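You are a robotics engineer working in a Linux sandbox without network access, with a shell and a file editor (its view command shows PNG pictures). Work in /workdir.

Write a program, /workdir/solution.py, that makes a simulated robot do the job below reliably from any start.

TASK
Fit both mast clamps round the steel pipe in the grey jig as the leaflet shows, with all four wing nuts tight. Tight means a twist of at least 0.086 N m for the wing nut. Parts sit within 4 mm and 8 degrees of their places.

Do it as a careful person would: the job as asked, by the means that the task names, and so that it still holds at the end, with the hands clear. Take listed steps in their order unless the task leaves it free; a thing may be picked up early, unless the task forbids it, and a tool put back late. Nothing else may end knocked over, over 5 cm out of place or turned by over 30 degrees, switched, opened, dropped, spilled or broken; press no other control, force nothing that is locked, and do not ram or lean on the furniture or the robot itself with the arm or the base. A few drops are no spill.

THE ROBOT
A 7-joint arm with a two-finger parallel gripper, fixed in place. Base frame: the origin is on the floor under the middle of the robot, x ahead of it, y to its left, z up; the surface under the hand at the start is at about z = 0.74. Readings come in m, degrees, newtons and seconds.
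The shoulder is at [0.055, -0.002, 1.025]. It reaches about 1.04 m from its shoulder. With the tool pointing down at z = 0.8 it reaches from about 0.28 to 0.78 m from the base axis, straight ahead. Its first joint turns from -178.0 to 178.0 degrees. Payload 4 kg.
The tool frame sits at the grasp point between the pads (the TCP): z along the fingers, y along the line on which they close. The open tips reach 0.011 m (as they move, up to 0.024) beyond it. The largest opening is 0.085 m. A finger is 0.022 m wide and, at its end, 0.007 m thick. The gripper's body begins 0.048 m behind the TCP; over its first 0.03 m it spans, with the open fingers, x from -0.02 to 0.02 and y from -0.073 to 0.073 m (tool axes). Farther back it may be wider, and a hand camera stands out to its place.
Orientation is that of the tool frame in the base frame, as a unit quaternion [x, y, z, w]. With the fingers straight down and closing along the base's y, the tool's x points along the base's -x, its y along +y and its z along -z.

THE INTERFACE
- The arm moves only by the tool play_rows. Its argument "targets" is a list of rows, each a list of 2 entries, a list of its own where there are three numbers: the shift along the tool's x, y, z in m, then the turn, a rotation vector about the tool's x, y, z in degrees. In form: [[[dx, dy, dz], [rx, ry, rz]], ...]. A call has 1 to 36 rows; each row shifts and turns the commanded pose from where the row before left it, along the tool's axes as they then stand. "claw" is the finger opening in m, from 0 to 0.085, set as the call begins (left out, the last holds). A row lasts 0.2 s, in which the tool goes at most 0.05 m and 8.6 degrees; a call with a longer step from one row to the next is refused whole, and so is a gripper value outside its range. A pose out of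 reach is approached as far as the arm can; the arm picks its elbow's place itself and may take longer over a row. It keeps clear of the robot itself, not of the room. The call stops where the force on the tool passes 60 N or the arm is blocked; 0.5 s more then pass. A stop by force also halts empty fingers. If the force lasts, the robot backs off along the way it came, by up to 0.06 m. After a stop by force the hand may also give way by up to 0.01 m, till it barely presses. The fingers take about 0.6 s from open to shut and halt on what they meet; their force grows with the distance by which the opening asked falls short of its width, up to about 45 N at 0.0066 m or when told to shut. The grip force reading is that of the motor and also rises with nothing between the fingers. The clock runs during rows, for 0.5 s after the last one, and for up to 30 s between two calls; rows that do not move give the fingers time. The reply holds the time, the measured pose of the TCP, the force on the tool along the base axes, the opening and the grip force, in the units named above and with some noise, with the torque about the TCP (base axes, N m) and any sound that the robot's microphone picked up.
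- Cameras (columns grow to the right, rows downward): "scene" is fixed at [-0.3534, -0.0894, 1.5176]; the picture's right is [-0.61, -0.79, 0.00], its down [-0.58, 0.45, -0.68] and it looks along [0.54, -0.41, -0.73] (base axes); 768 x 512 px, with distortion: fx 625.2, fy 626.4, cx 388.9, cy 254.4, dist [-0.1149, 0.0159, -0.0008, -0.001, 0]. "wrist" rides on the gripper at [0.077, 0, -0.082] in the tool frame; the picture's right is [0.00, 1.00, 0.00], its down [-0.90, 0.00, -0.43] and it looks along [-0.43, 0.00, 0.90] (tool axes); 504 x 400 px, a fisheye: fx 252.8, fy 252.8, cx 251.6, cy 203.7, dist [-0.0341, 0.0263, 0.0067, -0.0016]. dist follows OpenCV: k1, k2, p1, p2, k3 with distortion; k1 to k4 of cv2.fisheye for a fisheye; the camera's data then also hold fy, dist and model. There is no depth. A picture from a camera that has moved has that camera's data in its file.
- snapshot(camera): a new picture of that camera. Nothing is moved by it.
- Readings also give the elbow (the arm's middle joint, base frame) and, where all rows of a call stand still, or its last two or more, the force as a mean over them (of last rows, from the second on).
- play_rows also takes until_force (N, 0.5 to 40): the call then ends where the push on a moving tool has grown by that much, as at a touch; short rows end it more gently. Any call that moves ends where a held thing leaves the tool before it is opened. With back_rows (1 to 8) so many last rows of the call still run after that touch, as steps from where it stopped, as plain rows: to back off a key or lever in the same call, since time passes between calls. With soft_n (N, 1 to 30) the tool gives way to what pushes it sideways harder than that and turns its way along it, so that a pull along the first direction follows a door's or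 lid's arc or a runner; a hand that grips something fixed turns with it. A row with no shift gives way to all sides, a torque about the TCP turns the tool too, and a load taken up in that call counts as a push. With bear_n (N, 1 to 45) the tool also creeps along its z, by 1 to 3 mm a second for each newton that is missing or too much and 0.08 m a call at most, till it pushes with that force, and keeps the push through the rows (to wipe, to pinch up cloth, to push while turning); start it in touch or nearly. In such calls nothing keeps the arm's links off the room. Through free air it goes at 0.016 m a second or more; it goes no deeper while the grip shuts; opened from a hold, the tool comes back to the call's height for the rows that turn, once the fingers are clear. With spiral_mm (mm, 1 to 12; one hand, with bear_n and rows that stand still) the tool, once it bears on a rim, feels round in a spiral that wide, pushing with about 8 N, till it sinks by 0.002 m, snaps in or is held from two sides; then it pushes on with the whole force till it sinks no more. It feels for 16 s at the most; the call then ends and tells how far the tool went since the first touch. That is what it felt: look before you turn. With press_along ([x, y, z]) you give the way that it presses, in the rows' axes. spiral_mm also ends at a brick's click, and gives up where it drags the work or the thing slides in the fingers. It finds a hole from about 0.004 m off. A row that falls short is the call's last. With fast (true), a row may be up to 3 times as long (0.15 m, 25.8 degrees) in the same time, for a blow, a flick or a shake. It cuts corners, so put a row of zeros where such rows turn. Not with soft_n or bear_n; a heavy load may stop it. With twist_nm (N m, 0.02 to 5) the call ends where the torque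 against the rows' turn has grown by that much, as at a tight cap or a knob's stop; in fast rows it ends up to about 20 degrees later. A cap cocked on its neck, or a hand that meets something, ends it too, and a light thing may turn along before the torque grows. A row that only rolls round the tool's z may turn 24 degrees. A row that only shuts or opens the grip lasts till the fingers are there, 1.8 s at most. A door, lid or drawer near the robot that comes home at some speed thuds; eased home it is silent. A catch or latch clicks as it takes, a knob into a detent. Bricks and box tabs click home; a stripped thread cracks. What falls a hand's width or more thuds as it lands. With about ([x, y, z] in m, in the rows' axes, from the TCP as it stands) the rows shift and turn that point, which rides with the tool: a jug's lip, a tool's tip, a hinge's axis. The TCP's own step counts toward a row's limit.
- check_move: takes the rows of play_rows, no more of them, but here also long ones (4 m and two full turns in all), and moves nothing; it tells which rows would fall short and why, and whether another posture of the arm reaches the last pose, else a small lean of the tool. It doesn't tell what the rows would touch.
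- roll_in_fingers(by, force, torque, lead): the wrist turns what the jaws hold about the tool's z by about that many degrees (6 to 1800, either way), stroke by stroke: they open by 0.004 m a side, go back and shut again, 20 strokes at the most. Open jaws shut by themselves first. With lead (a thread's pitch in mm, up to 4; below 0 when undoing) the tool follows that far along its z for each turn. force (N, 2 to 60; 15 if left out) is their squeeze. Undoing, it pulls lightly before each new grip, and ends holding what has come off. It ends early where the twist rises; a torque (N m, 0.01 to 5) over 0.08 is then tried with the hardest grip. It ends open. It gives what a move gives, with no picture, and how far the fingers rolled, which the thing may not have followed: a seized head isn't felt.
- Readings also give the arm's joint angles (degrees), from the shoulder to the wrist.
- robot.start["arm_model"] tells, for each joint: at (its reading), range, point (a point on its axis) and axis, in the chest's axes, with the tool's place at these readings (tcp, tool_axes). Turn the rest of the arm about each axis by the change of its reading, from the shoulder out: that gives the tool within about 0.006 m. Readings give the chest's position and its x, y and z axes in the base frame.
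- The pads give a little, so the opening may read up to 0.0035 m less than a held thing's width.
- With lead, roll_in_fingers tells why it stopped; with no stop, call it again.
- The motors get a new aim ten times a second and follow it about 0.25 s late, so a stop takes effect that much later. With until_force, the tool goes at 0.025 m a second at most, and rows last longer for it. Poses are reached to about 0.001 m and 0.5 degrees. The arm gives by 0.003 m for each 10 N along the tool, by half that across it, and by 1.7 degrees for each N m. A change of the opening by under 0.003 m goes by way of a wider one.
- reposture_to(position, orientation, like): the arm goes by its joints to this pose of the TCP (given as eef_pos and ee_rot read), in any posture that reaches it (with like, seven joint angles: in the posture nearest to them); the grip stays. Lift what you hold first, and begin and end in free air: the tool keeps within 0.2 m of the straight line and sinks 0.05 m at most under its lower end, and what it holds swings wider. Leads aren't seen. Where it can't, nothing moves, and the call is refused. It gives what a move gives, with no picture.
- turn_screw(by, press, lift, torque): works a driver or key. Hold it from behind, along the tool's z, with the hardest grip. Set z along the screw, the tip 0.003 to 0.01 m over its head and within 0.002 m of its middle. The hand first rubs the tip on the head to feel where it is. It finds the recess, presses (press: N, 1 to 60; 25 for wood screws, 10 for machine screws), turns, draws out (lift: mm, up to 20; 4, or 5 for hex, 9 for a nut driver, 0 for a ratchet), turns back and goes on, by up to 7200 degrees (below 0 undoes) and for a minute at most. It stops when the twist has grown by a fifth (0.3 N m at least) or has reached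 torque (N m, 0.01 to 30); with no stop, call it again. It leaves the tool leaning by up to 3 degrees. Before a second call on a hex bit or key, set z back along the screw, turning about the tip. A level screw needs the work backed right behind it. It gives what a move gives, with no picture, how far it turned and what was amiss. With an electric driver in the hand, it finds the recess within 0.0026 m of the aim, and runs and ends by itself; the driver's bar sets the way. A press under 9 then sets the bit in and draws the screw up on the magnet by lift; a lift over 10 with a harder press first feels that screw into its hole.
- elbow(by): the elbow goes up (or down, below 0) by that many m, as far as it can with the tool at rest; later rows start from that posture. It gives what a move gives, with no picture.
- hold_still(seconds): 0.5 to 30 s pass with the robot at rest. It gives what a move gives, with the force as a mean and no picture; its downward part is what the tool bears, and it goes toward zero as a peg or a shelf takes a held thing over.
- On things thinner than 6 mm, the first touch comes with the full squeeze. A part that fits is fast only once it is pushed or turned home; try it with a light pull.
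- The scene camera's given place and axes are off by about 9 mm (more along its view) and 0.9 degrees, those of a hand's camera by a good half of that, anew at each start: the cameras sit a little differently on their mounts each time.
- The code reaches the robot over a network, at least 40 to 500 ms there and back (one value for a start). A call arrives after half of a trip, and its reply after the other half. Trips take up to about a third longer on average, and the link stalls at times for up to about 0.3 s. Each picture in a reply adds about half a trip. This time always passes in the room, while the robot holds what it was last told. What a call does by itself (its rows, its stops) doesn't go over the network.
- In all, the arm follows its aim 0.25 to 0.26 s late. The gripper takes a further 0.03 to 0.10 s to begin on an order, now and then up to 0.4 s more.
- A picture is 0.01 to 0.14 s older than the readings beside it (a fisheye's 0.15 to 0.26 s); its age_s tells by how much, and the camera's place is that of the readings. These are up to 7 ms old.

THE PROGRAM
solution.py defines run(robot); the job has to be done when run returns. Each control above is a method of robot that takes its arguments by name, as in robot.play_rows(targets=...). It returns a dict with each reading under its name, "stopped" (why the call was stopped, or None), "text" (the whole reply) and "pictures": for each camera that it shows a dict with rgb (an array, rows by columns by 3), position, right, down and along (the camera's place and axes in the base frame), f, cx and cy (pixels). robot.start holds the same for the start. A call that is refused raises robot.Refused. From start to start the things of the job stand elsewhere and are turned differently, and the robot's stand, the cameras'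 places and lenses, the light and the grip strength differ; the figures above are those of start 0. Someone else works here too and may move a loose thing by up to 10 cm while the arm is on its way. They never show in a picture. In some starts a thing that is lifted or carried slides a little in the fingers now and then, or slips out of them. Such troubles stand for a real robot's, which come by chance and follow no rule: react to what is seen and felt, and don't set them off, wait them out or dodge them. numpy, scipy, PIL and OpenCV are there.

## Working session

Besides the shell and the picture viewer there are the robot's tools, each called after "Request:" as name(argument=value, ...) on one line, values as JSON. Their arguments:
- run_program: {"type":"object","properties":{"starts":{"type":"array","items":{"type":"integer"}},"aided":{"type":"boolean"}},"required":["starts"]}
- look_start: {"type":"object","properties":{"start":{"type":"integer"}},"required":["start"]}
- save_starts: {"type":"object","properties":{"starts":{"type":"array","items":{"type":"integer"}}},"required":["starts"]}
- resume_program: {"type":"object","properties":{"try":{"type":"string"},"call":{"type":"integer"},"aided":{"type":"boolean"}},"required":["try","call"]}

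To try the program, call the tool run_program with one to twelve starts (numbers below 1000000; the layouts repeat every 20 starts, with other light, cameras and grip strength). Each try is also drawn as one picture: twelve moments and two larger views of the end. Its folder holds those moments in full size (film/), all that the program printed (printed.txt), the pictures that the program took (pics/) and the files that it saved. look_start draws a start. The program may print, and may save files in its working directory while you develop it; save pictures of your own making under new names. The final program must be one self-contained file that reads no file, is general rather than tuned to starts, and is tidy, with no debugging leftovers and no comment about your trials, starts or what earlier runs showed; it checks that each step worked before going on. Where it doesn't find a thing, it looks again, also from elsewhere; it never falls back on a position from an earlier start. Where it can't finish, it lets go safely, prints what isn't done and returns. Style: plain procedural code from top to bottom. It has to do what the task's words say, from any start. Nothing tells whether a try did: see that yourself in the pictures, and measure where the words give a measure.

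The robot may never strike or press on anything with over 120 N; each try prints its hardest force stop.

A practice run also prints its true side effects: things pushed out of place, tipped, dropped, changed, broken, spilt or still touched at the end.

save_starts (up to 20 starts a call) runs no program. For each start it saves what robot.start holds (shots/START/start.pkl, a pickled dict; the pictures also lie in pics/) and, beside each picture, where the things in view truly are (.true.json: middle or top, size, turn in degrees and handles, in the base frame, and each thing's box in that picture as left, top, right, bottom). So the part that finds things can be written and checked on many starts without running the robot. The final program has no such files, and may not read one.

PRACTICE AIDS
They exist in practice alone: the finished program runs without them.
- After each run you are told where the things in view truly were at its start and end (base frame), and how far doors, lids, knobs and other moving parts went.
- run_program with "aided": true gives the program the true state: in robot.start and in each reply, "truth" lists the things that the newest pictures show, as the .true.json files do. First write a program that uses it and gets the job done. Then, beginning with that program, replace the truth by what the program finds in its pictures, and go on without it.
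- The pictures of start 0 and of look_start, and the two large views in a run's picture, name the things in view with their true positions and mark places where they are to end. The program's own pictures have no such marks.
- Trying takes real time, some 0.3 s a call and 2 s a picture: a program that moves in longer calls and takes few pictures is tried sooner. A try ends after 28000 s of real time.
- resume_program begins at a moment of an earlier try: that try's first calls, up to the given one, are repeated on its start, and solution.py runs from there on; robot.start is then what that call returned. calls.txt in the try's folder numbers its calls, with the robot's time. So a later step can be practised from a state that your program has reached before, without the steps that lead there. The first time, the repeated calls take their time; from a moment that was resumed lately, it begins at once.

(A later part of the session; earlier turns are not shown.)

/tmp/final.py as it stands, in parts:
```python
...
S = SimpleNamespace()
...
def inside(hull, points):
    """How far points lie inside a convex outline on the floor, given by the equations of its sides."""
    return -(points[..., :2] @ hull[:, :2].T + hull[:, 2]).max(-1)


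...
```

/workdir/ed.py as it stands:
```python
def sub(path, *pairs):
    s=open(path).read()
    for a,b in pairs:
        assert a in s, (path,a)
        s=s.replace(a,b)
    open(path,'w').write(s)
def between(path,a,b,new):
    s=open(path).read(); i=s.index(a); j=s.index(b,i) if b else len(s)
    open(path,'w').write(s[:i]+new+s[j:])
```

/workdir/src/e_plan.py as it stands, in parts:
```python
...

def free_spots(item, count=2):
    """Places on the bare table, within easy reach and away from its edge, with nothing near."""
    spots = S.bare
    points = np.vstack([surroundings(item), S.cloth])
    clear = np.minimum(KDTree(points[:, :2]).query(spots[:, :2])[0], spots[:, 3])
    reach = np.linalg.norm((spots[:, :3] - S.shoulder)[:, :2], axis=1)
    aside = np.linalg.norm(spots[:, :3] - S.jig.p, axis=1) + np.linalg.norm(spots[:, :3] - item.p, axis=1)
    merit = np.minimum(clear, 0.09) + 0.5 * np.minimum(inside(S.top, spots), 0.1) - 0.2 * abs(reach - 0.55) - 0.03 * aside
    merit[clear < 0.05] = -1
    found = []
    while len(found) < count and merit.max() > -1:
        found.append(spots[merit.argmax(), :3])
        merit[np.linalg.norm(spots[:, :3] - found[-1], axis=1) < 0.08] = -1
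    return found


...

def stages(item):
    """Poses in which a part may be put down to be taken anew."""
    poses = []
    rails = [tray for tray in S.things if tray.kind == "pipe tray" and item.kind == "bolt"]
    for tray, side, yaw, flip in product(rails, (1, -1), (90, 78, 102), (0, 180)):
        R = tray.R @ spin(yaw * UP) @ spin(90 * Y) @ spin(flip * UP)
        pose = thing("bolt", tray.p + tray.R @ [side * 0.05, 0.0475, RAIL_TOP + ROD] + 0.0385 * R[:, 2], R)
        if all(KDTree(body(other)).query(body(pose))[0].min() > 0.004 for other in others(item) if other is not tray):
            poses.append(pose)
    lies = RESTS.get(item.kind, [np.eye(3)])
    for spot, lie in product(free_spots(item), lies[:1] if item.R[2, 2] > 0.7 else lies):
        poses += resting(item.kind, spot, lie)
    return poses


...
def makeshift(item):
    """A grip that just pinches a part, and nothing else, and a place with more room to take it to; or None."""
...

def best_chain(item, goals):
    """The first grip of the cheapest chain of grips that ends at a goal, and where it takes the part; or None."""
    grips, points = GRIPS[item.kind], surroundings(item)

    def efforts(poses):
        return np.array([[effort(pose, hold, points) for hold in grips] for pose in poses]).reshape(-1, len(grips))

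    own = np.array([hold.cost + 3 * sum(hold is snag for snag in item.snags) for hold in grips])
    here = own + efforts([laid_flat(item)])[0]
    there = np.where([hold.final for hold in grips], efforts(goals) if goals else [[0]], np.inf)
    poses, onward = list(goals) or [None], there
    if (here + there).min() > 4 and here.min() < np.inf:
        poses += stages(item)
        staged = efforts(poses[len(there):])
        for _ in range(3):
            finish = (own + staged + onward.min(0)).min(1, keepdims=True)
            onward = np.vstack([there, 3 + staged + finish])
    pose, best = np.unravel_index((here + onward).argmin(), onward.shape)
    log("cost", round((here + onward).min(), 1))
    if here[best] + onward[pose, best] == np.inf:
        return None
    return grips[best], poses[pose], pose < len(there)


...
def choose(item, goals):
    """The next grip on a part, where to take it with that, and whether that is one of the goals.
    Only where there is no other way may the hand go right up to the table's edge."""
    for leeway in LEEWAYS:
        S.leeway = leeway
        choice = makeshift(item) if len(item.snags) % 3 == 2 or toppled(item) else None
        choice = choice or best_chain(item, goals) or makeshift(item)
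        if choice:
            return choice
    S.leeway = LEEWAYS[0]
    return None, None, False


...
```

```bash
cd /workdir && sed -n 1,353p src/h_job.py
```

```text
# ---------------------------------------------------------------- U-bolts, pipe and saddles

# For each kind: the height over its place at which it is clear of the assembly, the height from which it is
# felt down, the push that means a touch, and how far short of its place it may stop.
INSERTS = {"bolt": (0.08, 0.05, 6, 0.003), "pipe": (0.09, 0.07, 8, 0.01), "saddle": (0.05, 0.016, 6, 0.003)}
# Where to try, in the jig's axes, when a part does not go in.
OFFSETS = 0.0013 * np.array([0 * X, Y, -Y, X, -X])


def fetch(kind, station):
    """Lifts a loose part in a grip that it can be fitted with, putting it down and taking it anew if need be.
    Returns it, the number of the goal that suits the grip, and a view past it."""
    for _ in range(8):
        if kind not in S.sought or all(item.place for item in of_kind(kind)):
            search(kind)
        loose_parts = [item for item in of_kind(kind) if not item.place]
        if not loose_parts:
            raise Setback(f"a {kind} was not found")
        item = min(loose_parts, key=lambda item: item.rank + radius(item.p))
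        item.rank += 0.3
        views = locate(item)
        if toppled(item) and roll_over(item):
            continue
        goals = [] if kind == "nut" else goals_for(kind, station)
        hold, pose, final = choose(item, goals)
        if hold is None and kind == "nut" and rake_out(item):
            continue
        log("chosen", kind, hold and round(hold.width, 4), hold and hold.shut > 0, final, hold and posture(*tool_pose(item, hold)).round())
        grasp(item, hold, views)
        lift(item)
        view = check_hold(item)
        if final:
            return item, next((index for index, goal in enumerate(goals) if goal is pose), None), view
        put_down(item, pose, 0.008 if hold.shut else 0.02)
    raise Setback(f"there is no good grip on the {kind}")


def watch_jig(item, p, R, view):
    """Carries a part to near a pose, where the jig shows past it as far as can be, and finds the jig anew."""
    options = []
    for shift in [0 * X] + [0.06 * heading(a) for a in range(0, 360, 45)]:
        at = drawn_in(p + shift, R)
        moved = SimpleNamespace(lens=view.lens, tcp=at, axes=R @ view.tool.T @ view.axes)
        shown = pick_pixels(view.free, outline(moved, S.jig, EDGES["jig"])[1], cv2.INTER_NEAREST).mean()
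        free = reachable(at, R) and clearance([(at, R)], S.reply["opening"]) > 0.01
        options.append((min(shown, 0.7) - 3 * np.linalg.norm(shift) + free, at))
    travel(max(options, key=lambda option: option[0])[1], R)
    follow_jig([check_hold(item)], 0.05)


def insert(kind, station):
    """Fetches a part and lowers it into its place in the jig."""
    clear, start, force, slack = INSERTS[kind]
    item, variant, view = fetch(kind, station)
    p, R = hand_for(item, goals_for(kind, station)[variant])
    watch_jig(item, p + clear * UP, R, view)
    goal = goals_for(kind, station)[variant]
    p, R = hand_for(item, goal)
    travel(drawn_in(p + clear * UP, R), R)
    if kind != "pipe":
        check_hold(item)
    p, R = hand_for(item, goal)
    if not reachable(p, R) or room(p, R, item.hold.width, surroundings(item)) < -0.002:
        raise Setback(f"the {kind} has turned too far in the hand")
    for offset, yaw in [(0 * X, yaw) for yaw in (0, 3, -3)] + [(offset, 0) for offset in OFFSETS[1:]]:
        p, R = hand_for(item, thing(kind, goal.p + S.jig.R @ offset, spin(yaw * UP) @ goal.R))
        if lower(p, R, start, force) < slack:
            item.place = (kind, station)
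            release(item)
            return item
        must(move(np.r_[S.p[:2], p[2] + start], step=0.01))
    raise Setback(f"the {kind} does not go into its place")


def require(item, well):
    """Counts a part as loose again unless it sits well."""
    if not well:
        item.place, item.rank = None, -2
        raise Setback(f"the {item.kind} does not sit right")


def fit_bolt(station):
    bolt = fitted("bolt", station) or insert("bolt", station)
    goal = min(goals_for("bolt", station), key=lambda goal: np.linalg.norm(goal.R - bolt.R))
    bolt.p, bolt.R = goal.p, goal.R
    measure_legs(inspect(bolt, 0.15), bolt, 0.02)
    require(bolt, bolt.score > 0.33)


def pipe_offset(pipe):
    """How far the pipe lies off the jig's middle, in the jig's axes, and the views that show it."""
    views = inspect(pipe, 0.2)
    seen = sharpen(views, pipe)
    pipe.p, pipe.R, pipe.score = seen.p, seen.R, seen.score
    offset = (pipe.p - S.jig.p - PIPE_AXIS * UP) @ S.jig.R
    log("pipe", (offset * 1e3).round(1), round(pipe.score, 2), versus(pipe))
    return offset, views


def fit_pipe():
    """Lays the pipe into the U-bolts, and shifts it till it is in the middle."""
    pipe = fitted("pipe", 0) or insert("pipe", 0)
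    for tolerance in (0.0016, 0.002, 0.0025, 0.003):
        offset, views = pipe_offset(pipe)
        require(pipe, pipe.score > 0.35 and np.linalg.norm(offset[1:]) < 0.004 and abs(offset[0]) < 0.03)
        if abs(offset[0]) < tolerance:
            return
        hold = choose(pipe, [pipe])[0]
        grasp(pipe, hold, views)
        p, R = measured()
        must(nudge(0.005 * UP))
        lower(p - offset[0] * S.jig.R[:, 0], R, 0.005, 8)
        release(pipe)
    raise Setback("the pipe does not stay in the middle")


def check_saddle(station, distance):
    """Makes sure that a saddle sits on its U-bolt, and finds the tips of the legs in its holes."""
    saddle, bolt = fitted("saddle", station), fitted("bolt", station)
    views = inspect(bolt, distance)
    fit_edges(views, saddle, loose(0.002, 0.002, 2, 3))
    offset = saddle.p - goals_for("saddle", station)[0].p
    log("saddle", (offset @ S.jig.R * 1e3).round(1), (saddle.R[:, 2] @ S.jig.R).round(3), round(saddle.score, 2), versus(saddle))
    return views, saddle.score > 0.45 and np.linalg.norm(offset) < 0.004 and saddle.R[2, 2] > np.cos(np.radians(7))


def fit_saddle(station):
    if not fitted("saddle", station):
        bolt = fitted("bolt", station)
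        measure_legs(inspect(bolt, 0.14), bolt, 0.02)
        insert("saddle", station)
    require(fitted("saddle", station), check_saddle(station, 0.15)[1])


# ---------------------------------------------------------------- wing nuts

PITCH, NUT_START = 0.00125, SADDLE_TOP + 0.0064
# The fingers turn a nut by its wings, as a fork this wide and with this much slack, and go back wide open.
FORK, SLACK, WIDE = 0.019, 36, 0.048
SNUG, TIGHT = 0.06, 0.17


def upright_at(tip, twist):
    """Tool axes for working on a leg: straight down, or leaning as little as the reach allows."""
    for lean in range(12):
        R = with_twist(tip, pointing_down(0, lean, azimuth(tip) + 180), twist)
        if reachable(tip + 0.035 * UP, R):
            break
    return with_twist(tip + 0.02 * UP, R, twist)


def leg_tip(station, side):
    bolt = fitted("bolt", station)
    return bolt.p + side * LEG_Y * np.sign(bolt.R[:, 1] @ S.jig.R[:, 1]) * bolt.R[:, 1]


def takes_thread(nut, tip, R):
    """Presses a held nut lightly on a leg's tip and turns it. Tells whether it then holds against a pull."""
    foot = nut.in_hand.p
    settle(tip + 0.005 * UP - R @ foot, R)
    free = mean_force()
    feel(-0.011 * UP, 3, 0.001)
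    log("touch", ((carried(nut).p - tip) @ S.jig.R * 1e3).round(1), S.reply["ft_force"])
    must(nudge(-0.0008 * UP))
    roll(290, 0.001, foot, twist_nm=0.15)
    if not gripped(nut.hold):
        raise Setback("the wing nut has slipped out of the hand")
    log("turned", S.reply["stopped"], ((carried(nut).p - tip) @ S.jig.R * 1e3).round(1), S.reply["ft_force"], S.reply["torque"])
    down = np.r_[S.p[:2], measured()[0][2]]
    must(move(down + 0.0028 * UP))
    pull = (free - mean_force())[2]
    log("pull", round(pull, 1), ((carried(nut).p - tip) @ S.jig.R * 1e3).round(1))
    if pull > 1.5:
        must(move(down))
        return True
    must(nudge(0.004 * UP))
    must(roll(twist_at(S.p, S.R) - twist_at(S.p, R), 0, foot))
    return False


def start_nut(station, side):
    """Fetches a wing nut and starts it on a leg. The open hand stays round it."""
    measure_legs(check_saddle(station, 0.13)[0], fitted("bolt", station), 0.008)
    nut = fetch("nut", station)[0]
    for _ in range(3):
        tip = leg_tip(station, side)
        R = upright_at(tip, 150)
        travel(drawn_in(tip + 0.03 * UP - R @ nut.in_hand.p, R), R)
        follow_jig([check_hold(nut)], 0.08)
        if np.linalg.norm(carried(nut).p - leg_tip(station, side) - 0.03 * UP) < 0.012:
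            break
    if nut.in_hand.R[2, 2] > -np.cos(np.radians(12)):
        raise Setback("the wing nut has turned too far in the hand")
    source = nut.p, nut.R
    nut.place = ("nut", station, side)
    nut.p = np.r_[leg_tip(station, side)[:2], S.table + NUT_START]
    for offset in OFFSETS:
        if takes_thread(nut, leg_tip(station, side) + S.jig.R @ offset, R):
            at, S.held = carried(nut), None
            nut.p, nut.R = np.r_[at.p[:2], nut.p[2]], spin(bearing(at.R[:, 0]) * UP)
            must(rest(3, claw=WIDE))
            return nut
    nut.p, nut.R, nut.place = *source, None
    raise Setback("the wing nut does not take the thread")


def fork_pose(nut):
    """The pose in which the fingers, loosely round a nut, just meet its wings; from there it can be turned furthest."""
    R = upright_at(nut.p, 0)
    behind = wrap(bearing(nut.R[:, 0]) - SLACK - bearing(R[:, 0]) - 45, 180) + 45
    R = R @ spin(-behind * UP)
    return nut.p + 0.007 * UP - finger_tip(FORK) * R[:, 2], R


def reach_nut(nut):
    """Brings the open hand round a nut that is on its leg."""
    for _ in range(3):
        p, R = fork_pose(nut)
        travel(p - 0.04 * R[:, 2], R, claw=WIDE)
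        follow_jig([look()], 0.08)
        p, R = fork_pose(nut)
        if np.linalg.norm(p - 0.04 * R[:, 2] - S.p) < 0.01:
            break
    settle(p - 0.018 * R[:, 2], R)
    if feel(0.018 * R[:, 2], 4):
        raise Setback("the fingers met something beside the wing nut")


def stroke(nut, torque, step):
    """Turns a nut by its wings, by half a turn at most. Tells whether the twist rose by this torque."""
    p, R = fork_pose(nut)
    must(roll(twist_at(S.p, S.R) - twist_at(p, R), claw=WIDE, before=2))
    settle(p, R, 0.001)
    degrees = min(180, twist_at(p, R) + 150)
    stopped = roll(degrees, degrees / 360 * PITCH, claw=FORK, before=3, twist_nm=torque, step=step)
    tight = "the torque grew" in (stopped or "")
    if not tight:
        must(stopped, "left the tool")
    turned = (bearing(R[:, 0]) - bearing(measured()[1][:, 0]) + 30) % 360 - 30
    nut.R = spin(-turned * UP) @ nut.R
    nut.p = np.r_[nut.p[:2], max(nut.p[2] - turned / 360 * PITCH, S.table + SADDLE_TOP - 0.002)]
    log("stroke", round(turned), bool(stopped), S.reply["torque"], S.reply["ft_force"], S.reply["opening"], round((nut.p[2] - S.table) * 1e3, 1))
    return tight


def leave_nut():
    must(roll(-12), "left the tool")
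    must(rest(2, claw=WIDE))
    must(nudge(-0.03 * S.R[:, 2], 0.015))


def gap_under(nut):
    """How far a nut is from the saddle, going by the turns that it has made."""
    return nut.p[2] - S.table - SADDLE_TOP


def fit_nut(station, side):
    """Runs a nut down: the first of a clamp nearly to the saddle, the second till both are snug."""
    nut = fitted("nut", station, side)
    if nut:
        reach_nut(nut)
    else:
        nut = start_nut(station, side)
    paired = fitted("nut", station, -side)
    for _ in range(20):
        if gap_under(nut) < (-0.0015 if paired else 0.0006) or stroke(nut, SNUG, 22.5) and gap_under(nut) < 0.002:
            return leave_nut()
    raise Setback("the wing nut does not run down")


def tighten_nut(station, side):
    if not fitted("nut", station, side):
        fit_nut(station, side)
    nut = fitted("nut", station, side)
    reach_nut(nut)
    tight = any(stroke(nut, TIGHT, 8) for _ in range(12))
    leave_nut()
    require(nut, tight)


# ---------------------------------------------------------------- the job

TRIES = 20


def check_assembly():
    if not all(check_saddle(station, 0.17)[1] for station in (1, -1)):
        raise Setback("a saddle does not show in its place")
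    if np.linalg.norm(pipe_offset(fitted("pipe", 0))[0]) > 0.004:
        raise Setback("the pipe is off the middle")


def withdraw():
    overview([np.clip(wrap(azimuth(S.p) - S.middle), -20, 20)])


def attempt(step, *arguments):
    """Does a step. After a setback, or a picture that no fit can be made to, it puts back what it holds and tries again."""
    for _ in range(TRIES):
        try:
            log("##", step.__name__, arguments)
            if S.held:
                put_down(S.held, S.held, np.inf)
            step(*arguments)
            return True
        except (Setback, S.robot.Refused, ValueError, cv2.error) as setback:
            print("Setback:", setback)
            log("SETBACK", setback)
            back_off()
    return False


def let_go():
    """Lowers what is still in the hand till it touches, and leaves it there."""
    if S.held:
        nudge((S.table - S.p[2]) * UP, 0.004, until_force=3)
        S.held = None
        back_off()


def begin(robot):
    S.robot, S.reply, S.held, S.calibrated, S.table = robot, robot.start, None, False, 0.74
    S.things, S.doubted, S.sought, S.cloth = [], [], set(), np.zeros((0, 4))
    S.top, S.space, S.leeway = -UP[None], -UP[None], LEEWAYS[0]
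    S.p, S.R = measured()
    learn_arm(robot.start)
    view = make_view(robot.start["pictures"]["wrist"], robot.start)
    S.mount = np.r_[view.axes.T @ view.tool @ CAMERA, 0, 0, 0]
    scene = robot.start["pictures"]["scene"]
    along = np.array(scene["along"])
    S.middle = azimuth(scene["position"] + along * (S.table - scene["position"][2]) / along[2])


def run(robot):
    begin(robot)
    legs = list(product((1, -1), repeat=2))
    steps = [("find the jig and the parts", survey)]
    steps += [("set a U-bolt into the jig", fit_bolt, station) for station in (1, -1)]
    steps += [("lay the pipe into the U-bolts", fit_pipe)]
    steps += [("set a saddle on a U-bolt", fit_saddle, station) for station in (1, -1)]
    steps += [("run a wing nut down", fit_nut, *leg) for leg in legs]
    steps += [("tighten a wing nut", tighten_nut, *leg) for leg in legs]
    steps += [("make sure that a wing nut is still tight", tighten_nut, *leg) for leg in legs]
    steps += [("look the assembly over", check_assembly)]
    steps = steps[:STOP]
    while steps and attempt(*steps[0][1:]):
        steps.pop(0)
    if not attempt(withdraw):
        let_go()
    undone = dict.fromkeys(step[0] for step in steps)
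    print("Not done: " + "; ".join(undone) if undone else "Both clamps are fitted and tight.")
```

```bash
cd /workdir && PYTHONPATH=. python - <<'E'
from ed import sub
sub('src/e_plan.py',
('def free_spots(item, count=2):','def free_spots(item, count):'),
('''    merit = np.minimum(clear, 0.09) + 0.5 * np.minimum(inside(S.top, spots), 0.1) - 0.2 * abs(reach - 0.55) - 0.03 * aside
''','''    inland = np.minimum(inside(S.top, spots), 0.1)
    merit = np.minimum(clear, 0.09) + 0.35 * inland - 0.2 * abs(reach - 0.55) - 0.03 * aside
'''),
('''def stages(item):
    """Poses in which a part may be put down to be taken anew."""''','''def stages(item, count):
    """Poses in which a part may be put down to be taken anew, at so many spots."""'''),
('product(free_spots(item), lies','product(free_spots(item, count), lies'),
('def best_chain(item, goals):','def best_chain(item, goals, spots):'),
('poses += stages(item)','poses += stages(item, spots)'),
('choice = choice or best_chain(item, goals) or makeshift(item)','choice = choice or best_chain(item, goals, 2) or best_chain(item, goals, 6) or makeshift(item)'),
)
sub('src/h_job.py',
('''"""Does a step. After a setback, or a picture that no fit can be made to, it puts back what it holds and tries again."""''','''"""Does a step. After a setback or a picture that nothing fits, it puts back what it holds and tries again."""'''))
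E
grep -n "free_spots\|best_chain\|stages(" src/*.py t5[245].py; python final.py /tmp/f.py; nproc
(for k in 60 61 62 63 64 65 66 67 68 69; do echo $k; done | xargs -P 5 -I{} sh -c 'timeout 500 python t55.py {} > /tmp/t55_{}.txt 2>&1'); cat /tmp/t55_6*.txt
```

```text
src/e_plan.py:197:def free_spots(item, count):
src/e_plan.py:224:def stages(item, count):
src/e_plan.py:234:    for spot, lie in product(free_spots(item, count), lies[:1] if item.R[2, 2] > 0.7 else lies):
src/e_plan.py:271:    poses = [pose for spot in free_spots(item, 1) for pose in resting(item.kind, spot, flat.R)]
src/e_plan.py:278:def best_chain(item, goals, spots):
src/e_plan.py:290:        poses += stages(item, spots)
src/e_plan.py:312:        choice = choice or best_chain(item, goals, 2) or best_chain(item, goals, 6) or makeshift(item)
src/test_edge.py:26:    c = best_chain(item, goals)
src/test_edge.py:38:    put_down(item, min(resting('saddle', free_spots(item)[0], np.eye(3)), key=lambda q: effort(q, item.hold, pts)), 0.02)
src/test_fall.py:19:            spot = free_spots(item, 1)[0]; a = azimuth(spot)
src/test_flip.py:20:        goals = resting('saddle', free_spots(item)[0], RESTS['saddle'][n])
src/test_flip.py:24:        globals()['stages'] = lambda it: [q for lie in RESTS['saddle'] for q in resting('saddle', free_spots(it)[0], lie)]
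src/test_flip.py:25:        c = best_chain(item, goals)
src/test_roll.py:35:    _SPOT = min(free_spots(item, 3), key=lambda s: abs(wrap(azimuth(s) - S.middle)))
t54.py:7:    print(k,[('r%.2f edge%.2f clear%.2f'%(radius(s),inside(S.top,s)+.04,T.query(s[:2])[0])) for s in free_spots(sad)])
undefined set()
unused globals set()
long lines []
2051 lines
2
60 back r0.56 -[28 11 z72]-> end -[28 11 z38]-> up -[28 11 z96]-> JIG 16
60 back r0.67 -[28 11 z30]-> back -[28 00 z74]-> end -[28 11 z36]-> up -[28 11 z96]-> JIG 26
60 side r0.51 -[82 11 z22]-> side -[82 10 z23]-> up -[28 11 z96]-> JIG 16
60 side r0.70 -[82 11 z23]-> up -[28 11 z96]-> JIG 9
61 back r0.73 -[28 11 z30]-> back -[28 01 z74]-> end -[28 10 z38]-> up -[28 11 z96]-> JIG 23
61 back r0.69 -[38p 11 z26]-> back -[28 11 z74]-> end -[28 10 z38]-> up -[28 11 z96]-> JIG 18
61 side r0.71 -[82 11 z22]-> side -[82 10 z23]-> up -[28 11 z96]-> JIG 16
61 side r0.54 -[82 10 z23]-> up -[28 11 z96]-> JIG 8
62 back r0.57 -[28 01 z74]-> end -[28 11 z38]-> up -[28 11 z96]-> JIG 18
62 back r0.38 -[28 11 z74]-> end -[28 11 z38]-> up -[28 11 z96]-> JIG 17
62 side r0.64 -[82 11 z23]-> up -[28 11 z96]-> JIG 10
62 side r0.44 -[82 11 z25]-> side -[82 11 z23]-> up -[28 11 z96]-> JIG 17
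63 back r0.41 -[28 10 z72]-> end -[28 10 z36]-> up -[28 11 z96]-> JIG 18
63 back r0.58 -[28 11 z30]-> back -[28 10 z74]-> end -[28 10 z36]-> up -[28 11 z96]-> JIG 40
63 side r0.51 -[82 10 z23]-> up -[28 11 z96]-> JIG 9
63 side r0.60 -[82 10 z23]-> up -[28 11 z96]-> JIG 8
64 back r0.42 -[28 11 z30]-> end -[28 10 z38]-> up -[28 11 z96]-> JIG 16
64 back r0.49 -[28 01 z74]-> end -[28 10 z38]-> up -[28 11 z96]-> JIG 16
64 side r0.53 -[82 10 z23]-> up -[28 11 z96]-> JIG 8
64 side r0.56 -[82 11 z22]-> side -[82 10 z23]-> up -[28 11 z96]-> JIG 17
65 back r0.77 -[28 11 z74]-> end -[28 10 z38]-> up -[28 11 z96]-> JIG 15
65 back r0.56 -[28 01 z74]-> end -[28 10 z38]-> up -[28 11 z96]-> JIG 15
65 side r0.56 -[82 10 z23]-> up -[28 11 z96]-> JIG 8
65 side r0.70 -[82 11 z22]-> side -[82 10 z23]-> up -[28 11 z96]-> JIG 16
66 back r0.45 -[28 11 z30]-> back -[28 01 z74]-> end -[28 10 z38]-> up -[28 11 z96]-> JIG 21
66 back r0.58 -[28 11 z30]-> back -[28 01 z74]-> end -[28 10 z38]-> up -[28 11 z96]-> JIG 21
66 side r0.46 -[82 10 z23]-> up -[28 11 z96]-> JIG 8
66 side r0.48 -[82 11 z25]-> side -[82 10 z23]-> up -[28 11 z96]-> JIG 11
67 back r0.47 -[28 11 z30]-> end -[28 10 z36]-> up -[28 11 z96]-> JIG 18
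67 back r0.43 -[28 01 z74]-> end -[28 10 z36]-> up -[28 11 z96]-> JIG 19
67 side r0.60 -[82 10 z23]-> up -[28 11 z96]-> JIG 9
67 side r0.58 -[82 11 z22]-> side -[82 00 z23]-> up -[28 11 z96]-> JIG 13
68 back r0.62 -[29p 01 z31]-> back -[28 11 z74]-> end -[28 10 z38]-> up -[28 11 z96]-> JIG 17
68 back r0.69 NONE 7
68 side r0.68 -[32p 11 z32]-> side -[82 11 z22]-> side -[82 11 z23]-> up -[28 11 z96]-> JIG 18
68 side r0.70 -[80p 11 z19]-> side -[82 11 z22]-> side -[82 11 z23]-> up -[28 11 z96]-> JIG 14
69 back r0.43 -[28 11 z74]-> end -[28 11 z38]-> up -[28 11 z96]-> JIG 15
69 back r0.66 -[28 11 z74]-> end -[28 11 z38]-> up -[28 11 z96]-> JIG 15
69 side r0.59 -[82 11 z25]-> side -[82 10 z23]-> up -[28 11 z96]-> JIG 12
69 side r0.40 -[82 11 z22]-> side -[82 10 z23]-> up -[28 11 z96]-> JIG 8
```

```bash
cd /workdir && cat src/test_flip.py; cat build.py; ls runs 2>/dev/null | tail -3; ls -d */ | head -30
```

```text
def goals_for(kind, station):
    return [thing(kind, S.jig.p + S.jig.R @ [station * POST_X, 0, SADDLE_TOP], S.jig.R @ spin(yaw * UP)) for yaw in (90, -90)]
def nm(R):
    z = R[2]; return 'up' if z[2] > .7 else 'back' if z[2] < -.7 else 'side' if abs(z[1]) > .7 else 'end'
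_gripped = gripped
def gripped(hold):
    ok = _gripped(hold)
    if not ok: log('NOT GRIPPED', hold.width, S.reply['opening'])
    return ok
def stage(n):
    for _ in range(5):
        if len(of_kind('saddle')) < 2: search('saddle')
        item = min(of_kind('saddle'), key=lambda t: t.rank + radius(t.p))
        views = locate(item)
        if nm(item.R) == nm(RESTS['saddle'][n]):
            item.rank = -5
            return log('STAGED', nm(item.R))
        goals = resting('saddle', free_spots(item)[0], RESTS['saddle'][n])
        finals = [h.final for h in GRIPS['saddle']]
        for h in GRIPS['saddle']: h.final = True
        _st = globals()['stages']
        globals()['stages'] = lambda it: [q for lie in RESTS['saddle'] for q in resting('saddle', free_spots(it)[0], lie)]
        c = best_chain(item, goals)
        globals()['stages'] = _st
        for h, f in zip(GRIPS['saddle'], finals): h.final = f
        log('STAGE', nm(item.R), c and (c[0].width, nm(c[1].R)))
        if not c: return
        grasp(item, c[0], views); lift(item); check_hold(item); put_down(item, c[1], 0.008); item.rank = -5
def take_back():
    item = fetch('saddle', 1)[0]
    log('RECOVERED')
    put_down(item, item, 0.02); item.rank = -5
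def _run(robot):
    begin(robot)
    attempt(survey)
    for n in (1, 2):
        if S.reply['time_s'] < 520:
            attempt(stage, n)
            attempt(take_back)
    attempt(withdraw)
import glob,sys,re
src=''.join(open(f).read() for f in sorted(glob.glob('/workdir/src/[a-z]_*.py')))
stop=sys.argv[1] if len(sys.argv)>1 else '99'
open('/workdir/solution.py','w').write(src+open('/workdir/src/dbg.py').read()+'\nSTOP=%s\nTRIES=%s\n'%(stop,sys.argv[2] if len(sys.argv)>2 else 2))
compile(open('/workdir/solution.py').read(),'s','exec')
046_start135
046_start136
046_start138
pics/
runs/
shots/
src/
src_021/
src_022/
src_027/
src_032/
src_033/
src_036/
src_043/
src_045/
start0/
```

```bash
cd /workdir && sed -i 's/free_spots(item)\[0\]/free_spots(item, 1)[0]/; s/lambda it: \[q/lambda it, c: [q/; s/free_spots(it)\[0\]/free_spots(it, 1)[0]/; s/best_chain(item, goals)/best_chain(item, goals, 2)/' src/test_flip.py && cat src/dbg.py && python build.py 99 5 && cat src/test_flip.py >> solution.py && tail -5 solution.py && ls runs | grep ^046
```

```text
import pickle as _pickle, traceback as _tb
_OUT = open('out.txt', 'w'); _ROWS = open('rows.txt', 'w')
LOG = []; TRUTH = [None]
def log(*a):
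    with np.printoptions(precision=4, suppress=True, linewidth=200):
        s = ' '.join(map(str, a)).replace('np.float64', '') + '\n'
    _OUT.write('%.0f p%d ' % (S.reply['time_s'], len(LOG) - 1) + s); _OUT.flush(); _ROWS.write(s)
def note(*a):
    r = S.reply; p, R = measured()
    extra = ' | '.join(l for l in r['text'].split('\n') if l.split(':')[0] not in ('time_s','eef_pos','ee_rot','ft_force','torque','opening','finger_force','joint angles','elbow','chest position','chest axes',"joints allow a turn about the tool's z of"))
    with np.printoptions(precision=4, suppress=True, linewidth=200):
        _ROWS.write(' '.join(map(str, ('   ', r['time_s'], *a, r['eef_pos'], 'e', ((p - S.p) * 1e3).round(1), turn_between(S.R, R).round(1), 'F', r['ft_force'], r['torque'], 'op', r['opening'], 'q', np.round(r['joint angles']).astype(int), posture(p, R).round().astype(int), extra))) + '\n'); _ROWS.flush()
def keep(shot):
    TRUTH[0] = shot.get('truth')
    pic = dict(shot['pictures']['wrist']); pic.pop('rgb')
    LOG.append(dict(pic=pic, r={k: v for k, v in S.reply.items() if k != 'pictures'}, truth=shot.get('truth'), mount=S.mount.copy(), held=S.held and (S.held.kind, S.held.in_hand.p, S.held.in_hand.R),
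                    things=[(t.kind, t.p.copy(), t.R.copy(), t.place) for t in getattr(S, 'things', [])]))
def versus(item):
    name = {'nut': 'wing nut', 'saddle': 'pipe saddle', 'bolt': 'u-bolt', 'pipe': 'short steel pipe'}[item.kind]
    c = item.p + item.R @ {'nut': .0095 * UP, 'saddle': -.012 * UP, 'bolt': -.038 * UP, 'pipe': 0 * UP}[item.kind]
    T = [t for t in TRUTH[0] or [] if t['name'] == name]
    if not T: return ''
    t = min(T, key=lambda t: np.linalg.norm(c - t['centre']))
    return 'vs %s tilt %s' % (((c - t['centre']) * 1e3).round(1), t['tilt'])
_run = run
def run(robot):
    try: _run(robot)
    except Exception:
        log(_tb.format_exc()); print(_tb.format_exc()[-400:])
    _pickle.dump(dict(LOG=LOG, S={k: v for k, v in vars(S).items() if k not in ('robot', 'reply')}), open('log.pkl', 'wb'))
def keep_trials(t): S.trials = t
    for n in (1, 2):
        if S.reply['time_s'] < 520:
            attempt(stage, n)
            attempt(take_back)
    attempt(withdraw)
046_start120
046_start123
046_start125
046_start128
046_start130
046_start131
046_start134
046_start135
046_start136
046_start138
```

Request:
run_program(starts=[120,123,125,128,129,134,135,136,138,122], aided=true)

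```text
start 120: the program ran to its end; ended at 546 s after 320 calls; force stops 0; side effects: none; picture: runs/047_start120/film.png
truly, at the start (base frame, m): grey clamp jig middle [0.159, -0.514, 0.773], turned 143.0 degrees; short steel pipe middle [0.449, -0.653, 0.77], turned -170.0 degrees; u-bolt middle [0.483, -0.545, 0.758], turned 100.0 degrees; pipe saddle middle [-0.113, -0.641, 0.756], turned -34.0 degrees; u-bolt middle [0.38, -0.563, 0.758], turned 100.0 degrees; pipe saddle middle [-0.045, -0.403, 0.752], turned 54.0 degrees; wing nut middle [0.004, -0.477, 0.75], turned 99.0 degrees; wing nut middle [-0.094, -0.47, 0.75], turned 13.0 degrees; wing nut middle [0.008, -0.708, 0.75], turned -143.0 degrees; wing nut middle [-0.188, -0.626, 0.754], turned -93.0 degrees; red saddle tray middle [-0.13, -0.608, 0.746], turned 180.0 degrees; blue shorts middle [-0.359, -0.732, 0.772]
truly, at the end (base frame, m): grey clamp jig middle [0.159, -0.514, 0.773], turned 143.0 degrees; short steel pipe middle [0.449, -0.653, 0.77], turned -170.0 degrees; u-bolt middle [0.483, -0.545, 0.758], turned 100.0 degrees; pipe saddle middle [-0.113, -0.641, 0.756], turned -34.0 degrees; u-bolt middle [0.38, -0.563, 0.758], turned 100.0 degrees; pipe saddle middle [-0.329, -0.478, 0.752], turned -129.0 degrees; wing nut middle [0.004, -0.477, 0.75], turned 99.0 degrees; wing nut middle [-0.094, -0.47, 0.75], turned 13.0 degrees; wing nut middle [0.008, -0.708, 0.75], turned -143.0 degrees; wing nut middle [-0.188, -0.626, 0.754], turned -93.0 degrees; red saddle tray middle [-0.13, -0.608, 0.746], turned 180.0 degrees
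Setback: the saddle has moved

start 123: the program ran to its end; ended at 317 s after 209 calls; force stops 0; side effects: none; picture: runs/047_start123/film.png
truly, at the start (base frame, m): grey clamp jig middle [0.54, 0.133, 0.773], turned -178.0 degrees; short steel pipe middle [0.693, 0.335, 0.77], turned -92.0 degrees; u-bolt middle [0.594, 0.389, 0.758], turned 178.0 degrees; pipe saddle middle [0.592, -0.389, 0.752], turned 91.0 degrees; u-bolt middle [0.591, 0.285, 0.758], turned 178.0 degrees; pipe saddle middle [0.673, -0.257, 0.756], turned -100.0 degrees; wing nut middle [0.622, -0.029, 0.75], turned -84.0 degrees; wing nut middle [0.81, -0.211, 0.75], turned 95.0 degrees; wing nut middle [0.5, -0.048, 0.75], turned -72.0 degrees; wing nut middle [0.727, 0.009, 0.75], turned -144.0 degrees; red saddle tray middle [0.644, -0.206, 0.746], turned -100.0 degrees
truly, at the end (base frame, m): grey clamp jig middle [0.54, 0.133, 0.773], turned -178.0 degrees; short steel pipe middle [0.693, 0.335, 0.77], turned -92.0 degrees; u-bolt middle [0.594, 0.389, 0.758], turned 178.0 degrees; pipe saddle middle [0.534, -0.394, 0.752], turned 141.0 degrees; u-bolt middle [0.591, 0.285, 0.758], turned 178.0 degrees; pipe saddle middle [0.673, -0.257, 0.756], turned -100.0 degrees; wing nut middle [0.622, -0.029, 0.75], turned -84.0 degrees; wing nut middle [0.81, -0.211, 0.75], turned 95.0 degrees; wing nut middle [0.5, -0.048, 0.75], turned -72.0 degrees; wing nut middle [0.727, 0.009, 0.75], turned -144.0 degrees; red saddle tray middle [0.644, -0.206, 0.746], turned -100.0 degrees
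Setback: a move was stopped: stopped in row 1: the held thing left the tool; the commanded pose is now the measured one

start 125: the program ran to its end; ended at 469 s after 282 calls; force stops 0; side effects: none; picture: runs/047_start125/film.png
truly, at the start (base frame, m): grey clamp jig middle [0.749, 0.036, 0.773], turned -70.0 degrees; short steel pipe middle [0.804, 0.296, 0.77], turned -86.0 degrees; u-bolt middle [0.7, 0.34, 0.758], turned -176.0 degrees; pipe saddle middle [0.84, -0.237, 0.756], turned 33.0 degrees; u-bolt middle [0.708, 0.237, 0.758], turned -176.0 degrees; pipe saddle middle [0.856, -0.378, 0.754], turned 100.0 degrees; wing nut middle [0.612, -0.316, 0.75], turned 134.0 degrees; wing nut middle [0.683, -0.162, 0.75], turned 21.0 degrees; wing nut middle [0.601, -0.263, 0.75], turned -165.0 degrees; wing nut middle [0.646, -0.395, 0.75], turned 76.0 degrees
truly, at the end (base frame, m): grey clamp jig middle [0.749, 0.036, 0.773], turned -70.0 degrees; short steel pipe middle [0.804, 0.296, 0.77], turned -86.0 degrees; u-bolt middle [0.7, 0.34, 0.758], turned -176.0 degrees; pipe saddle middle [0.63, -0.062, 0.752], turned 174.0 degrees; u-bolt middle [0.708, 0.237, 0.758], turned -176.0 degrees; pipe saddle middle [0.856, -0.378, 0.754], turned 100.0 degrees; wing nut middle [0.612, -0.316, 0.75], turned 134.0 degrees; wing nut middle [0.683, -0.162, 0.75], turned 21.0 degrees; wing nut middle [0.601, -0.263, 0.75], turned -165.0 degrees; wing nut middle [0.646, -0.395, 0.75], turned 76.0 degrees; red saddle tray middle [0.757, -0.28, 0.746], turned -90.0 degrees

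start 128: the program ran to its end; ended at 517 s after 307 calls; force stops 0; side effects: none; picture: runs/047_start128/film.png
truly, at the start (base frame, m): grey clamp jig middle [0.562, 0.025, 0.773], turned 81.0 degrees; short steel pipe middle [0.705, 0.271, 0.77], turned -89.0 degrees; u-bolt middle [0.603, 0.322, 0.758], turned -179.0 degrees; pipe saddle middle [0.553, -0.359, 0.754], turned -84.0 degrees; u-bolt middle [0.604, 0.218, 0.758], turned -179.0 degrees; pipe saddle middle [0.52, -0.202, 0.752], turned -28.0 degrees; wing nut middle [0.562, -0.45, 0.75], turned -77.0 degrees; wing nut middle [0.731, -0.289, 0.754], turned -178.0 degrees; wing nut middle [0.779, -0.358, 0.75], turned -74.0 degrees; wing nut middle [0.704, -0.116, 0.75], turned -63.0 degrees; red pipe tray middle [0.65, 0.271, 0.749], turned -89.0 degrees
truly, at the end (base frame, m): grey clamp jig middle [0.562, 0.025, 0.773], turned 81.0 degrees; short steel pipe middle [0.705, 0.271, 0.77], turned -89.0 degrees; u-bolt middle [0.603, 0.322, 0.758], turned -179.0 degrees; pipe saddle middle [0.553, -0.359, 0.754], turned -84.0 degrees; u-bolt middle [0.604, 0.218, 0.758], turned -179.0 degrees; pipe saddle middle [0.699, -0.007, 0.752], turned -91.0 degrees; wing nut middle [0.562, -0.45, 0.75], turned -77.0 degrees; wing nut middle [0.731, -0.289, 0.754], turned -178.0 degrees; wing nut middle [0.779, -0.358, 0.75], turned -74.0 degrees; wing nut middle [0.704, -0.116, 0.75], turned -63.0 degrees; mast clamps leaflet middle [0.877, 0.009, 0.873], turned -90.0 degrees; red saddle tray middle [0.658, -0.28, 0.746], turned -90.0 degrees; red pipe tray middle [0.65, 0.271, 0.749], turned -89.0 degrees

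start 129: the program ran to its end; ended at 453 s after 301 calls; force stops 0; side effects: none; picture: runs/047_start129/film.png
truly, at the start (base frame, m): grey clamp jig middle [0.585, -0.072, 0.773], turned 39.0 degrees; short steel pipe middle [0.717, 0.171, 0.77], turned -91.0 degrees; u-bolt middle [0.617, 0.225, 0.758], turned 179.0 degrees; pipe saddle middle [0.474, -0.277, 0.752], turned 119.0 degrees; u-bolt middle [0.615, 0.121, 0.758], turned 179.0 degrees; pipe saddle middle [0.799, -0.431, 0.752], turned -134.0 degrees; wing nut middle [0.684, -0.434, 0.754], turned 166.0 degrees; wing nut middle [0.687, -0.307, 0.754], turned 42.0 degrees; wing nut middle [0.577, -0.22, 0.75], turned 165.0 degrees; wing nut middle [0.545, -0.525, 0.75], turned 143.0 degrees; red pipe tray middle [0.662, 0.172, 0.749], turned -91.0 degrees; mast clamps leaflet middle [0.882, -0.15, 0.873], turned -89.0 degrees
truly, at the end (base frame, m): grey clamp jig middle [0.585, -0.072, 0.773], turned 39.0 degrees; short steel pipe middle [0.717, 0.171, 0.77], turned -91.0 degrees; u-bolt middle [0.617, 0.225, 0.758], turned 179.0 degrees; pipe saddle middle [0.534, 0.368, 0.752], turned -142.0 degrees; u-bolt middle [0.615, 0.121, 0.758], turned 179.0 degrees; pipe saddle middle [0.799, -0.431, 0.752], turned -134.0 degrees; wing nut middle [0.684, -0.434, 0.754], turned 166.0 degrees; wing nut middle [0.687, -0.307, 0.754], turned 42.0 degrees; wing nut middle [0.577, -0.22, 0.75], turned 165.0 degrees; wing nut middle [0.545, -0.525, 0.75], turned 143.0 degrees; red pipe tray middle [0.662, 0.172, 0.749], turned -91.0 degrees

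start 134: the program ran to its end; ended at 427 s after 268 calls; force stops 0; side effects: none; picture: runs/047_start134/film.png
truly, at the start (base frame, m): grey clamp jig middle [0.318, 0.356, 0.773], turned 131.0 degrees; short steel pipe middle [0.092, 0.527, 0.764], turned 151.0 degrees; u-bolt middle [0.126, 0.684, 0.758], turned -135.0 degrees; pipe saddle middle [0.423, 0.236, 0.754], turned 143.0 degrees; u-bolt middle [0.2, 0.61, 0.758], turned -135.0 degrees; pipe saddle middle [0.678, 0.309, 0.755], turned 131.0 degrees; wing nut middle [0.66, 0.211, 0.754], turned -115.0 degrees; wing nut middle [0.641, 0.098, 0.75], turned -141.0 degrees; wing nut middle [0.51, 0.369, 0.75], turned 82.0 degrees; wing nut middle [0.488, 0.206, 0.75], turned -14.0 degrees; red saddle tray middle [0.593, 0.267, 0.746], turned -45.0 degrees
truly, at the end (base frame, m): grey clamp jig middle [0.318, 0.356, 0.773], turned 131.0 degrees; short steel pipe middle [0.092, 0.527, 0.764], turned 151.0 degrees; u-bolt middle [0.126, 0.684, 0.758], turned -135.0 degrees; pipe saddle middle [0.375, 0.511, 0.752], turned -31.0 degrees; u-bolt middle [0.2, 0.61, 0.758], turned -135.0 degrees; pipe saddle middle [0.678, 0.309, 0.755], turned 131.0 degrees; wing nut middle [0.66, 0.211, 0.754], turned -115.0 degrees; wing nut middle [0.641, 0.098, 0.75], turned -141.0 degrees; wing nut middle [0.51, 0.369, 0.75], turned 82.0 degrees; wing nut middle [0.488, 0.206, 0.75], turned -14.0 degrees; mast clamps leaflet middle [0.58, 0.614, 0.873], turned -47.0 degrees; red pipe tray middle [0.195, 0.679, 0.749], turned -45.0 degrees; red saddle tray middle [0.593, 0.267, 0.746], turned -45.0 degrees

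start 135: the program ran to its end; ended at 485 s after 283 calls; force stops 0; side effects: none; picture: runs/047_start135/film.png
truly, at the start (base frame, m): grey clamp jig middle [0.655, 0.048, 0.773], turned -6.0 degrees; short steel pipe middle [0.798, 0.281, 0.77], turned -73.0 degrees; u-bolt middle [0.686, 0.302, 0.758], turned -163.0 degrees; pipe saddle middle [0.595, -0.252, 0.752], turned -44.0 degrees; u-bolt middle [0.716, 0.203, 0.758], turned -163.0 degrees; pipe saddle middle [0.621, -0.437, 0.752], turned 42.0 degrees; wing nut middle [0.862, -0.118, 0.75], turned 82.0 degrees; wing nut middle [0.729, -0.234, 0.754], turned 83.0 degrees; wing nut middle [0.638, -0.073, 0.75], turned 31.0 degrees; wing nut middle [0.577, -0.166, 0.75], turned -115.0 degrees
truly, at the end (base frame, m): grey clamp jig middle [0.655, 0.048, 0.773], turned -6.0 degrees; short steel pipe middle [0.798, 0.281, 0.77], turned -73.0 degrees; u-bolt middle [0.686, 0.302, 0.758], turned -163.0 degrees; pipe saddle middle [0.578, 0.196, 0.752], turned 20.0 degrees; u-bolt middle [0.716, 0.203, 0.758], turned -163.0 degrees; pipe saddle middle [0.621, -0.437, 0.752], turned 42.0 degrees; wing nut middle [0.862, -0.118, 0.75], turned 82.0 degrees; wing nut middle [0.729, -0.234, 0.754], turned 83.0 degrees; wing nut middle [0.638, -0.073, 0.75], turned 31.0 degrees; wing nut middle [0.577, -0.166, 0.75], turned -115.0 degrees; red pipe tray middle [0.745, 0.266, 0.749], turned -73.0 degrees

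start 136: the program ran to its end; ended at 846 s after 407 calls; force stops 0; side effects: none; picture: runs/047_start136/film.png
truly, at the start (base frame, m): grey clamp jig middle [0.466, 0.215, 0.773], turned 113.0 degrees; short steel pipe middle [0.615, 0.463, 0.77], turned -93.0 degrees; u-bolt middle [0.516, 0.519, 0.758], turned 177.0 degrees; pipe saddle middle [0.585, -0.081, 0.756], turned 158.0 degrees; u-bolt middle [0.512, 0.415, 0.758], turned 177.0 degrees; pipe saddle middle [0.402, -0.162, 0.752], turned 27.0 degrees; wing nut middle [0.605, -0.171, 0.754], turned -142.0 degrees; wing nut middle [0.696, -0.029, 0.75], turned 57.0 degrees; wing nut middle [0.646, 0.119, 0.75], turned 82.0 degrees; wing nut middle [0.413, -0.004, 0.75], turned 146.0 degrees; red pipe tray middle [0.56, 0.465, 0.749], turned -93.0 degrees
truly, at the end (base frame, m): grey clamp jig middle [0.466, 0.215, 0.773], turned 113.0 degrees; short steel pipe middle [0.615, 0.463, 0.77], turned -93.0 degrees; u-bolt middle [0.516, 0.519, 0.758], turned 177.0 degrees; pipe saddle middle [0.585, -0.081, 0.756], turned 158.0 degrees; u-bolt middle [0.512, 0.415, 0.758], turned 177.0 degrees; pipe saddle middle [0.484, -0.349, 0.752], turned 141.0 degrees; wing nut middle [0.605, -0.171, 0.754], turned -142.0 degrees; wing nut middle [0.696, -0.029, 0.75], turned 57.0 degrees; wing nut middle [0.646, 0.119, 0.75], turned 82.0 degrees; wing nut middle [0.413, -0.004, 0.75], turned 146.0 degrees; red saddle tray middle [0.558, -0.08, 0.746], turned -90.0 degrees; blue shorts middle [0.681, -0.309, 0.771]
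Setback: a move was stopped: stopped in row 1: the held thing left the tool; the commanded pose is now the measured one
Setback: the saddle has moved
Setback: a move was stopped: stopped in row 17: the held thing left the tool; the commanded pose is now the measured one

start 138: the program ran to its end; ended at 555 s after 336 calls; force stops 0; side effects: none; picture: runs/047_start138/film.png
truly, at the start (base frame, m): grey clamp jig middle [0.593, -0.128, 0.773], turned -90.0 degrees; short steel pipe middle [0.642, 0.185, 0.77], turned -79.0 degrees; u-bolt middle [0.533, 0.217, 0.758], turned -169.0 degrees; pipe saddle middle [0.403, -0.372, 0.752], turned 31.0 degrees; u-bolt middle [0.553, 0.115, 0.758], turned -169.0 degrees; pipe saddle middle [0.623, -0.456, 0.756], turned 88.0 degrees; wing nut middle [0.522, 0.013, 0.75], turned 30.0 degrees; wing nut middle [0.76, -0.327, 0.75], turned 4.0 degrees; wing nut middle [0.47, -0.266, 0.75], turned 45.0 degrees; wing nut middle [0.482, -0.382, 0.75], turned 16.0 degrees; mast clamps leaflet middle [0.825, -0.06, 0.873], turned -89.0 degrees; red saddle tray middle [0.608, -0.38, 0.746], turned -90.0 degrees; red pipe tray middle [0.588, 0.175, 0.749], turned -79.0 degrees
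truly, at the end (base frame, m): grey clamp jig middle [0.593, -0.128, 0.773], turned -90.0 degrees; short steel pipe middle [0.642, 0.185, 0.77], turned -79.0 degrees; u-bolt middle [0.533, 0.217, 0.758], turned -169.0 degrees; pipe saddle middle [0.48, 0.355, 0.752], turned -140.0 degrees; u-bolt middle [0.553, 0.115, 0.758], turned -169.0 degrees; pipe saddle middle [0.623, -0.456, 0.756], turned 88.0 degrees; wing nut middle [0.522, 0.013, 0.75], turned 30.0 degrees; wing nut middle [0.76, -0.327, 0.75], turned 4.0 degrees; wing nut middle [0.47, -0.266, 0.75], turned 45.0 degrees; wing nut middle [0.482, -0.382, 0.75], turned 16.0 degrees; red pipe tray middle [0.588, 0.175, 0.749], turned -79.0 degrees; mast clamps leaflet middle [0.825, -0.06, 0.873], turned -89.0 degrees

start 122: the program ran to its end; ended at 640 s after 351 calls; force stops 0; side effects: none; picture: runs/047_start122/film.png
truly, at the start (base frame, m): grey clamp jig middle [0.52, -0.143, 0.773], turned 154.0 degrees; short steel pipe middle [0.695, 0.194, 0.77], turned -84.0 degrees; u-bolt middle [0.59, 0.235, 0.758], turned -174.0 degrees; pipe saddle middle [0.709, -0.105, 0.752], turned 23.0 degrees; u-bolt middle [0.6, 0.132, 0.758], turned -174.0 degrees; pipe saddle middle [0.463, -0.358, 0.752], turned 157.0 degrees; wing nut middle [0.628, 0.017, 0.75], turned -124.0 degrees; wing nut middle [0.525, -0.277, 0.75], turned 127.0 degrees; wing nut middle [0.788, -0.442, 0.75], turned -105.0 degrees; wing nut middle [0.557, -0.529, 0.75], turned 1.0 degrees; red saddle tray middle [0.658, -0.38, 0.746], turned -90.0 degrees; mast clamps leaflet middle [0.884, -0.168, 0.873], turned -92.0 degrees
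truly, at the end (base frame, m): grey clamp jig middle [0.52, -0.143, 0.773], turned 154.0 degrees; short steel pipe middle [0.695, 0.194, 0.77], turned -84.0 degrees; u-bolt middle [0.59, 0.235, 0.758], turned -174.0 degrees; pipe saddle middle [0.709, -0.105, 0.752], turned 23.0 degrees; u-bolt middle [0.6, 0.132, 0.758], turned -174.0 degrees; pipe saddle middle [0.448, -0.326, 0.752], turned 137.0 degrees; wing nut middle [0.628, 0.017, 0.75], turned -124.0 degrees; wing nut middle [0.525, -0.277, 0.75], turned 127.0 degrees; wing nut middle [0.788, -0.442, 0.75], turned -105.0 degrees; wing nut middle [0.557, -0.529, 0.75], turned 1.0 degrees; red saddle tray middle [0.658, -0.38, 0.746], turned -90.0 degrees; mast clamps leaflet middle [0.884, -0.168, 0.873], turned -92.0 degrees
Setback: the saddle has moved
Setback: the fingers missed the saddle
```

```bash
cd /workdir && for d in runs/047_*; do echo $d $(grep -c STAGED $d/out.txt) $(grep -c RECOVERED $d/out.txt) $(grep -c Traceback $d/out.txt); done; python final.py && cp solution.py final_048.py && rm -rf src_048 && cp -r src src_048 && python -c "import ast;ast.parse(open('solution.py').read())" && grep -n "log(\|note(\|versus\|truth\|open(" solution.py
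```

```text
runs/047_start120 2 2 0
runs/047_start122 2 2 0
runs/047_start123 1 2 0
runs/047_start125 2 2 0
runs/047_start128 2 2 0
runs/047_start129 2 2 0
runs/047_start134 2 2 0
runs/047_start135 2 2 0
runs/047_start136 2 2 0
runs/047_start138 2 2 0
undefined set()
unused globals set()
long lines []
2051 lines
475:    red, green, blue = np.log(picture["rgb"].astype(np.float32) + 10).transpose(2, 0, 1)
```

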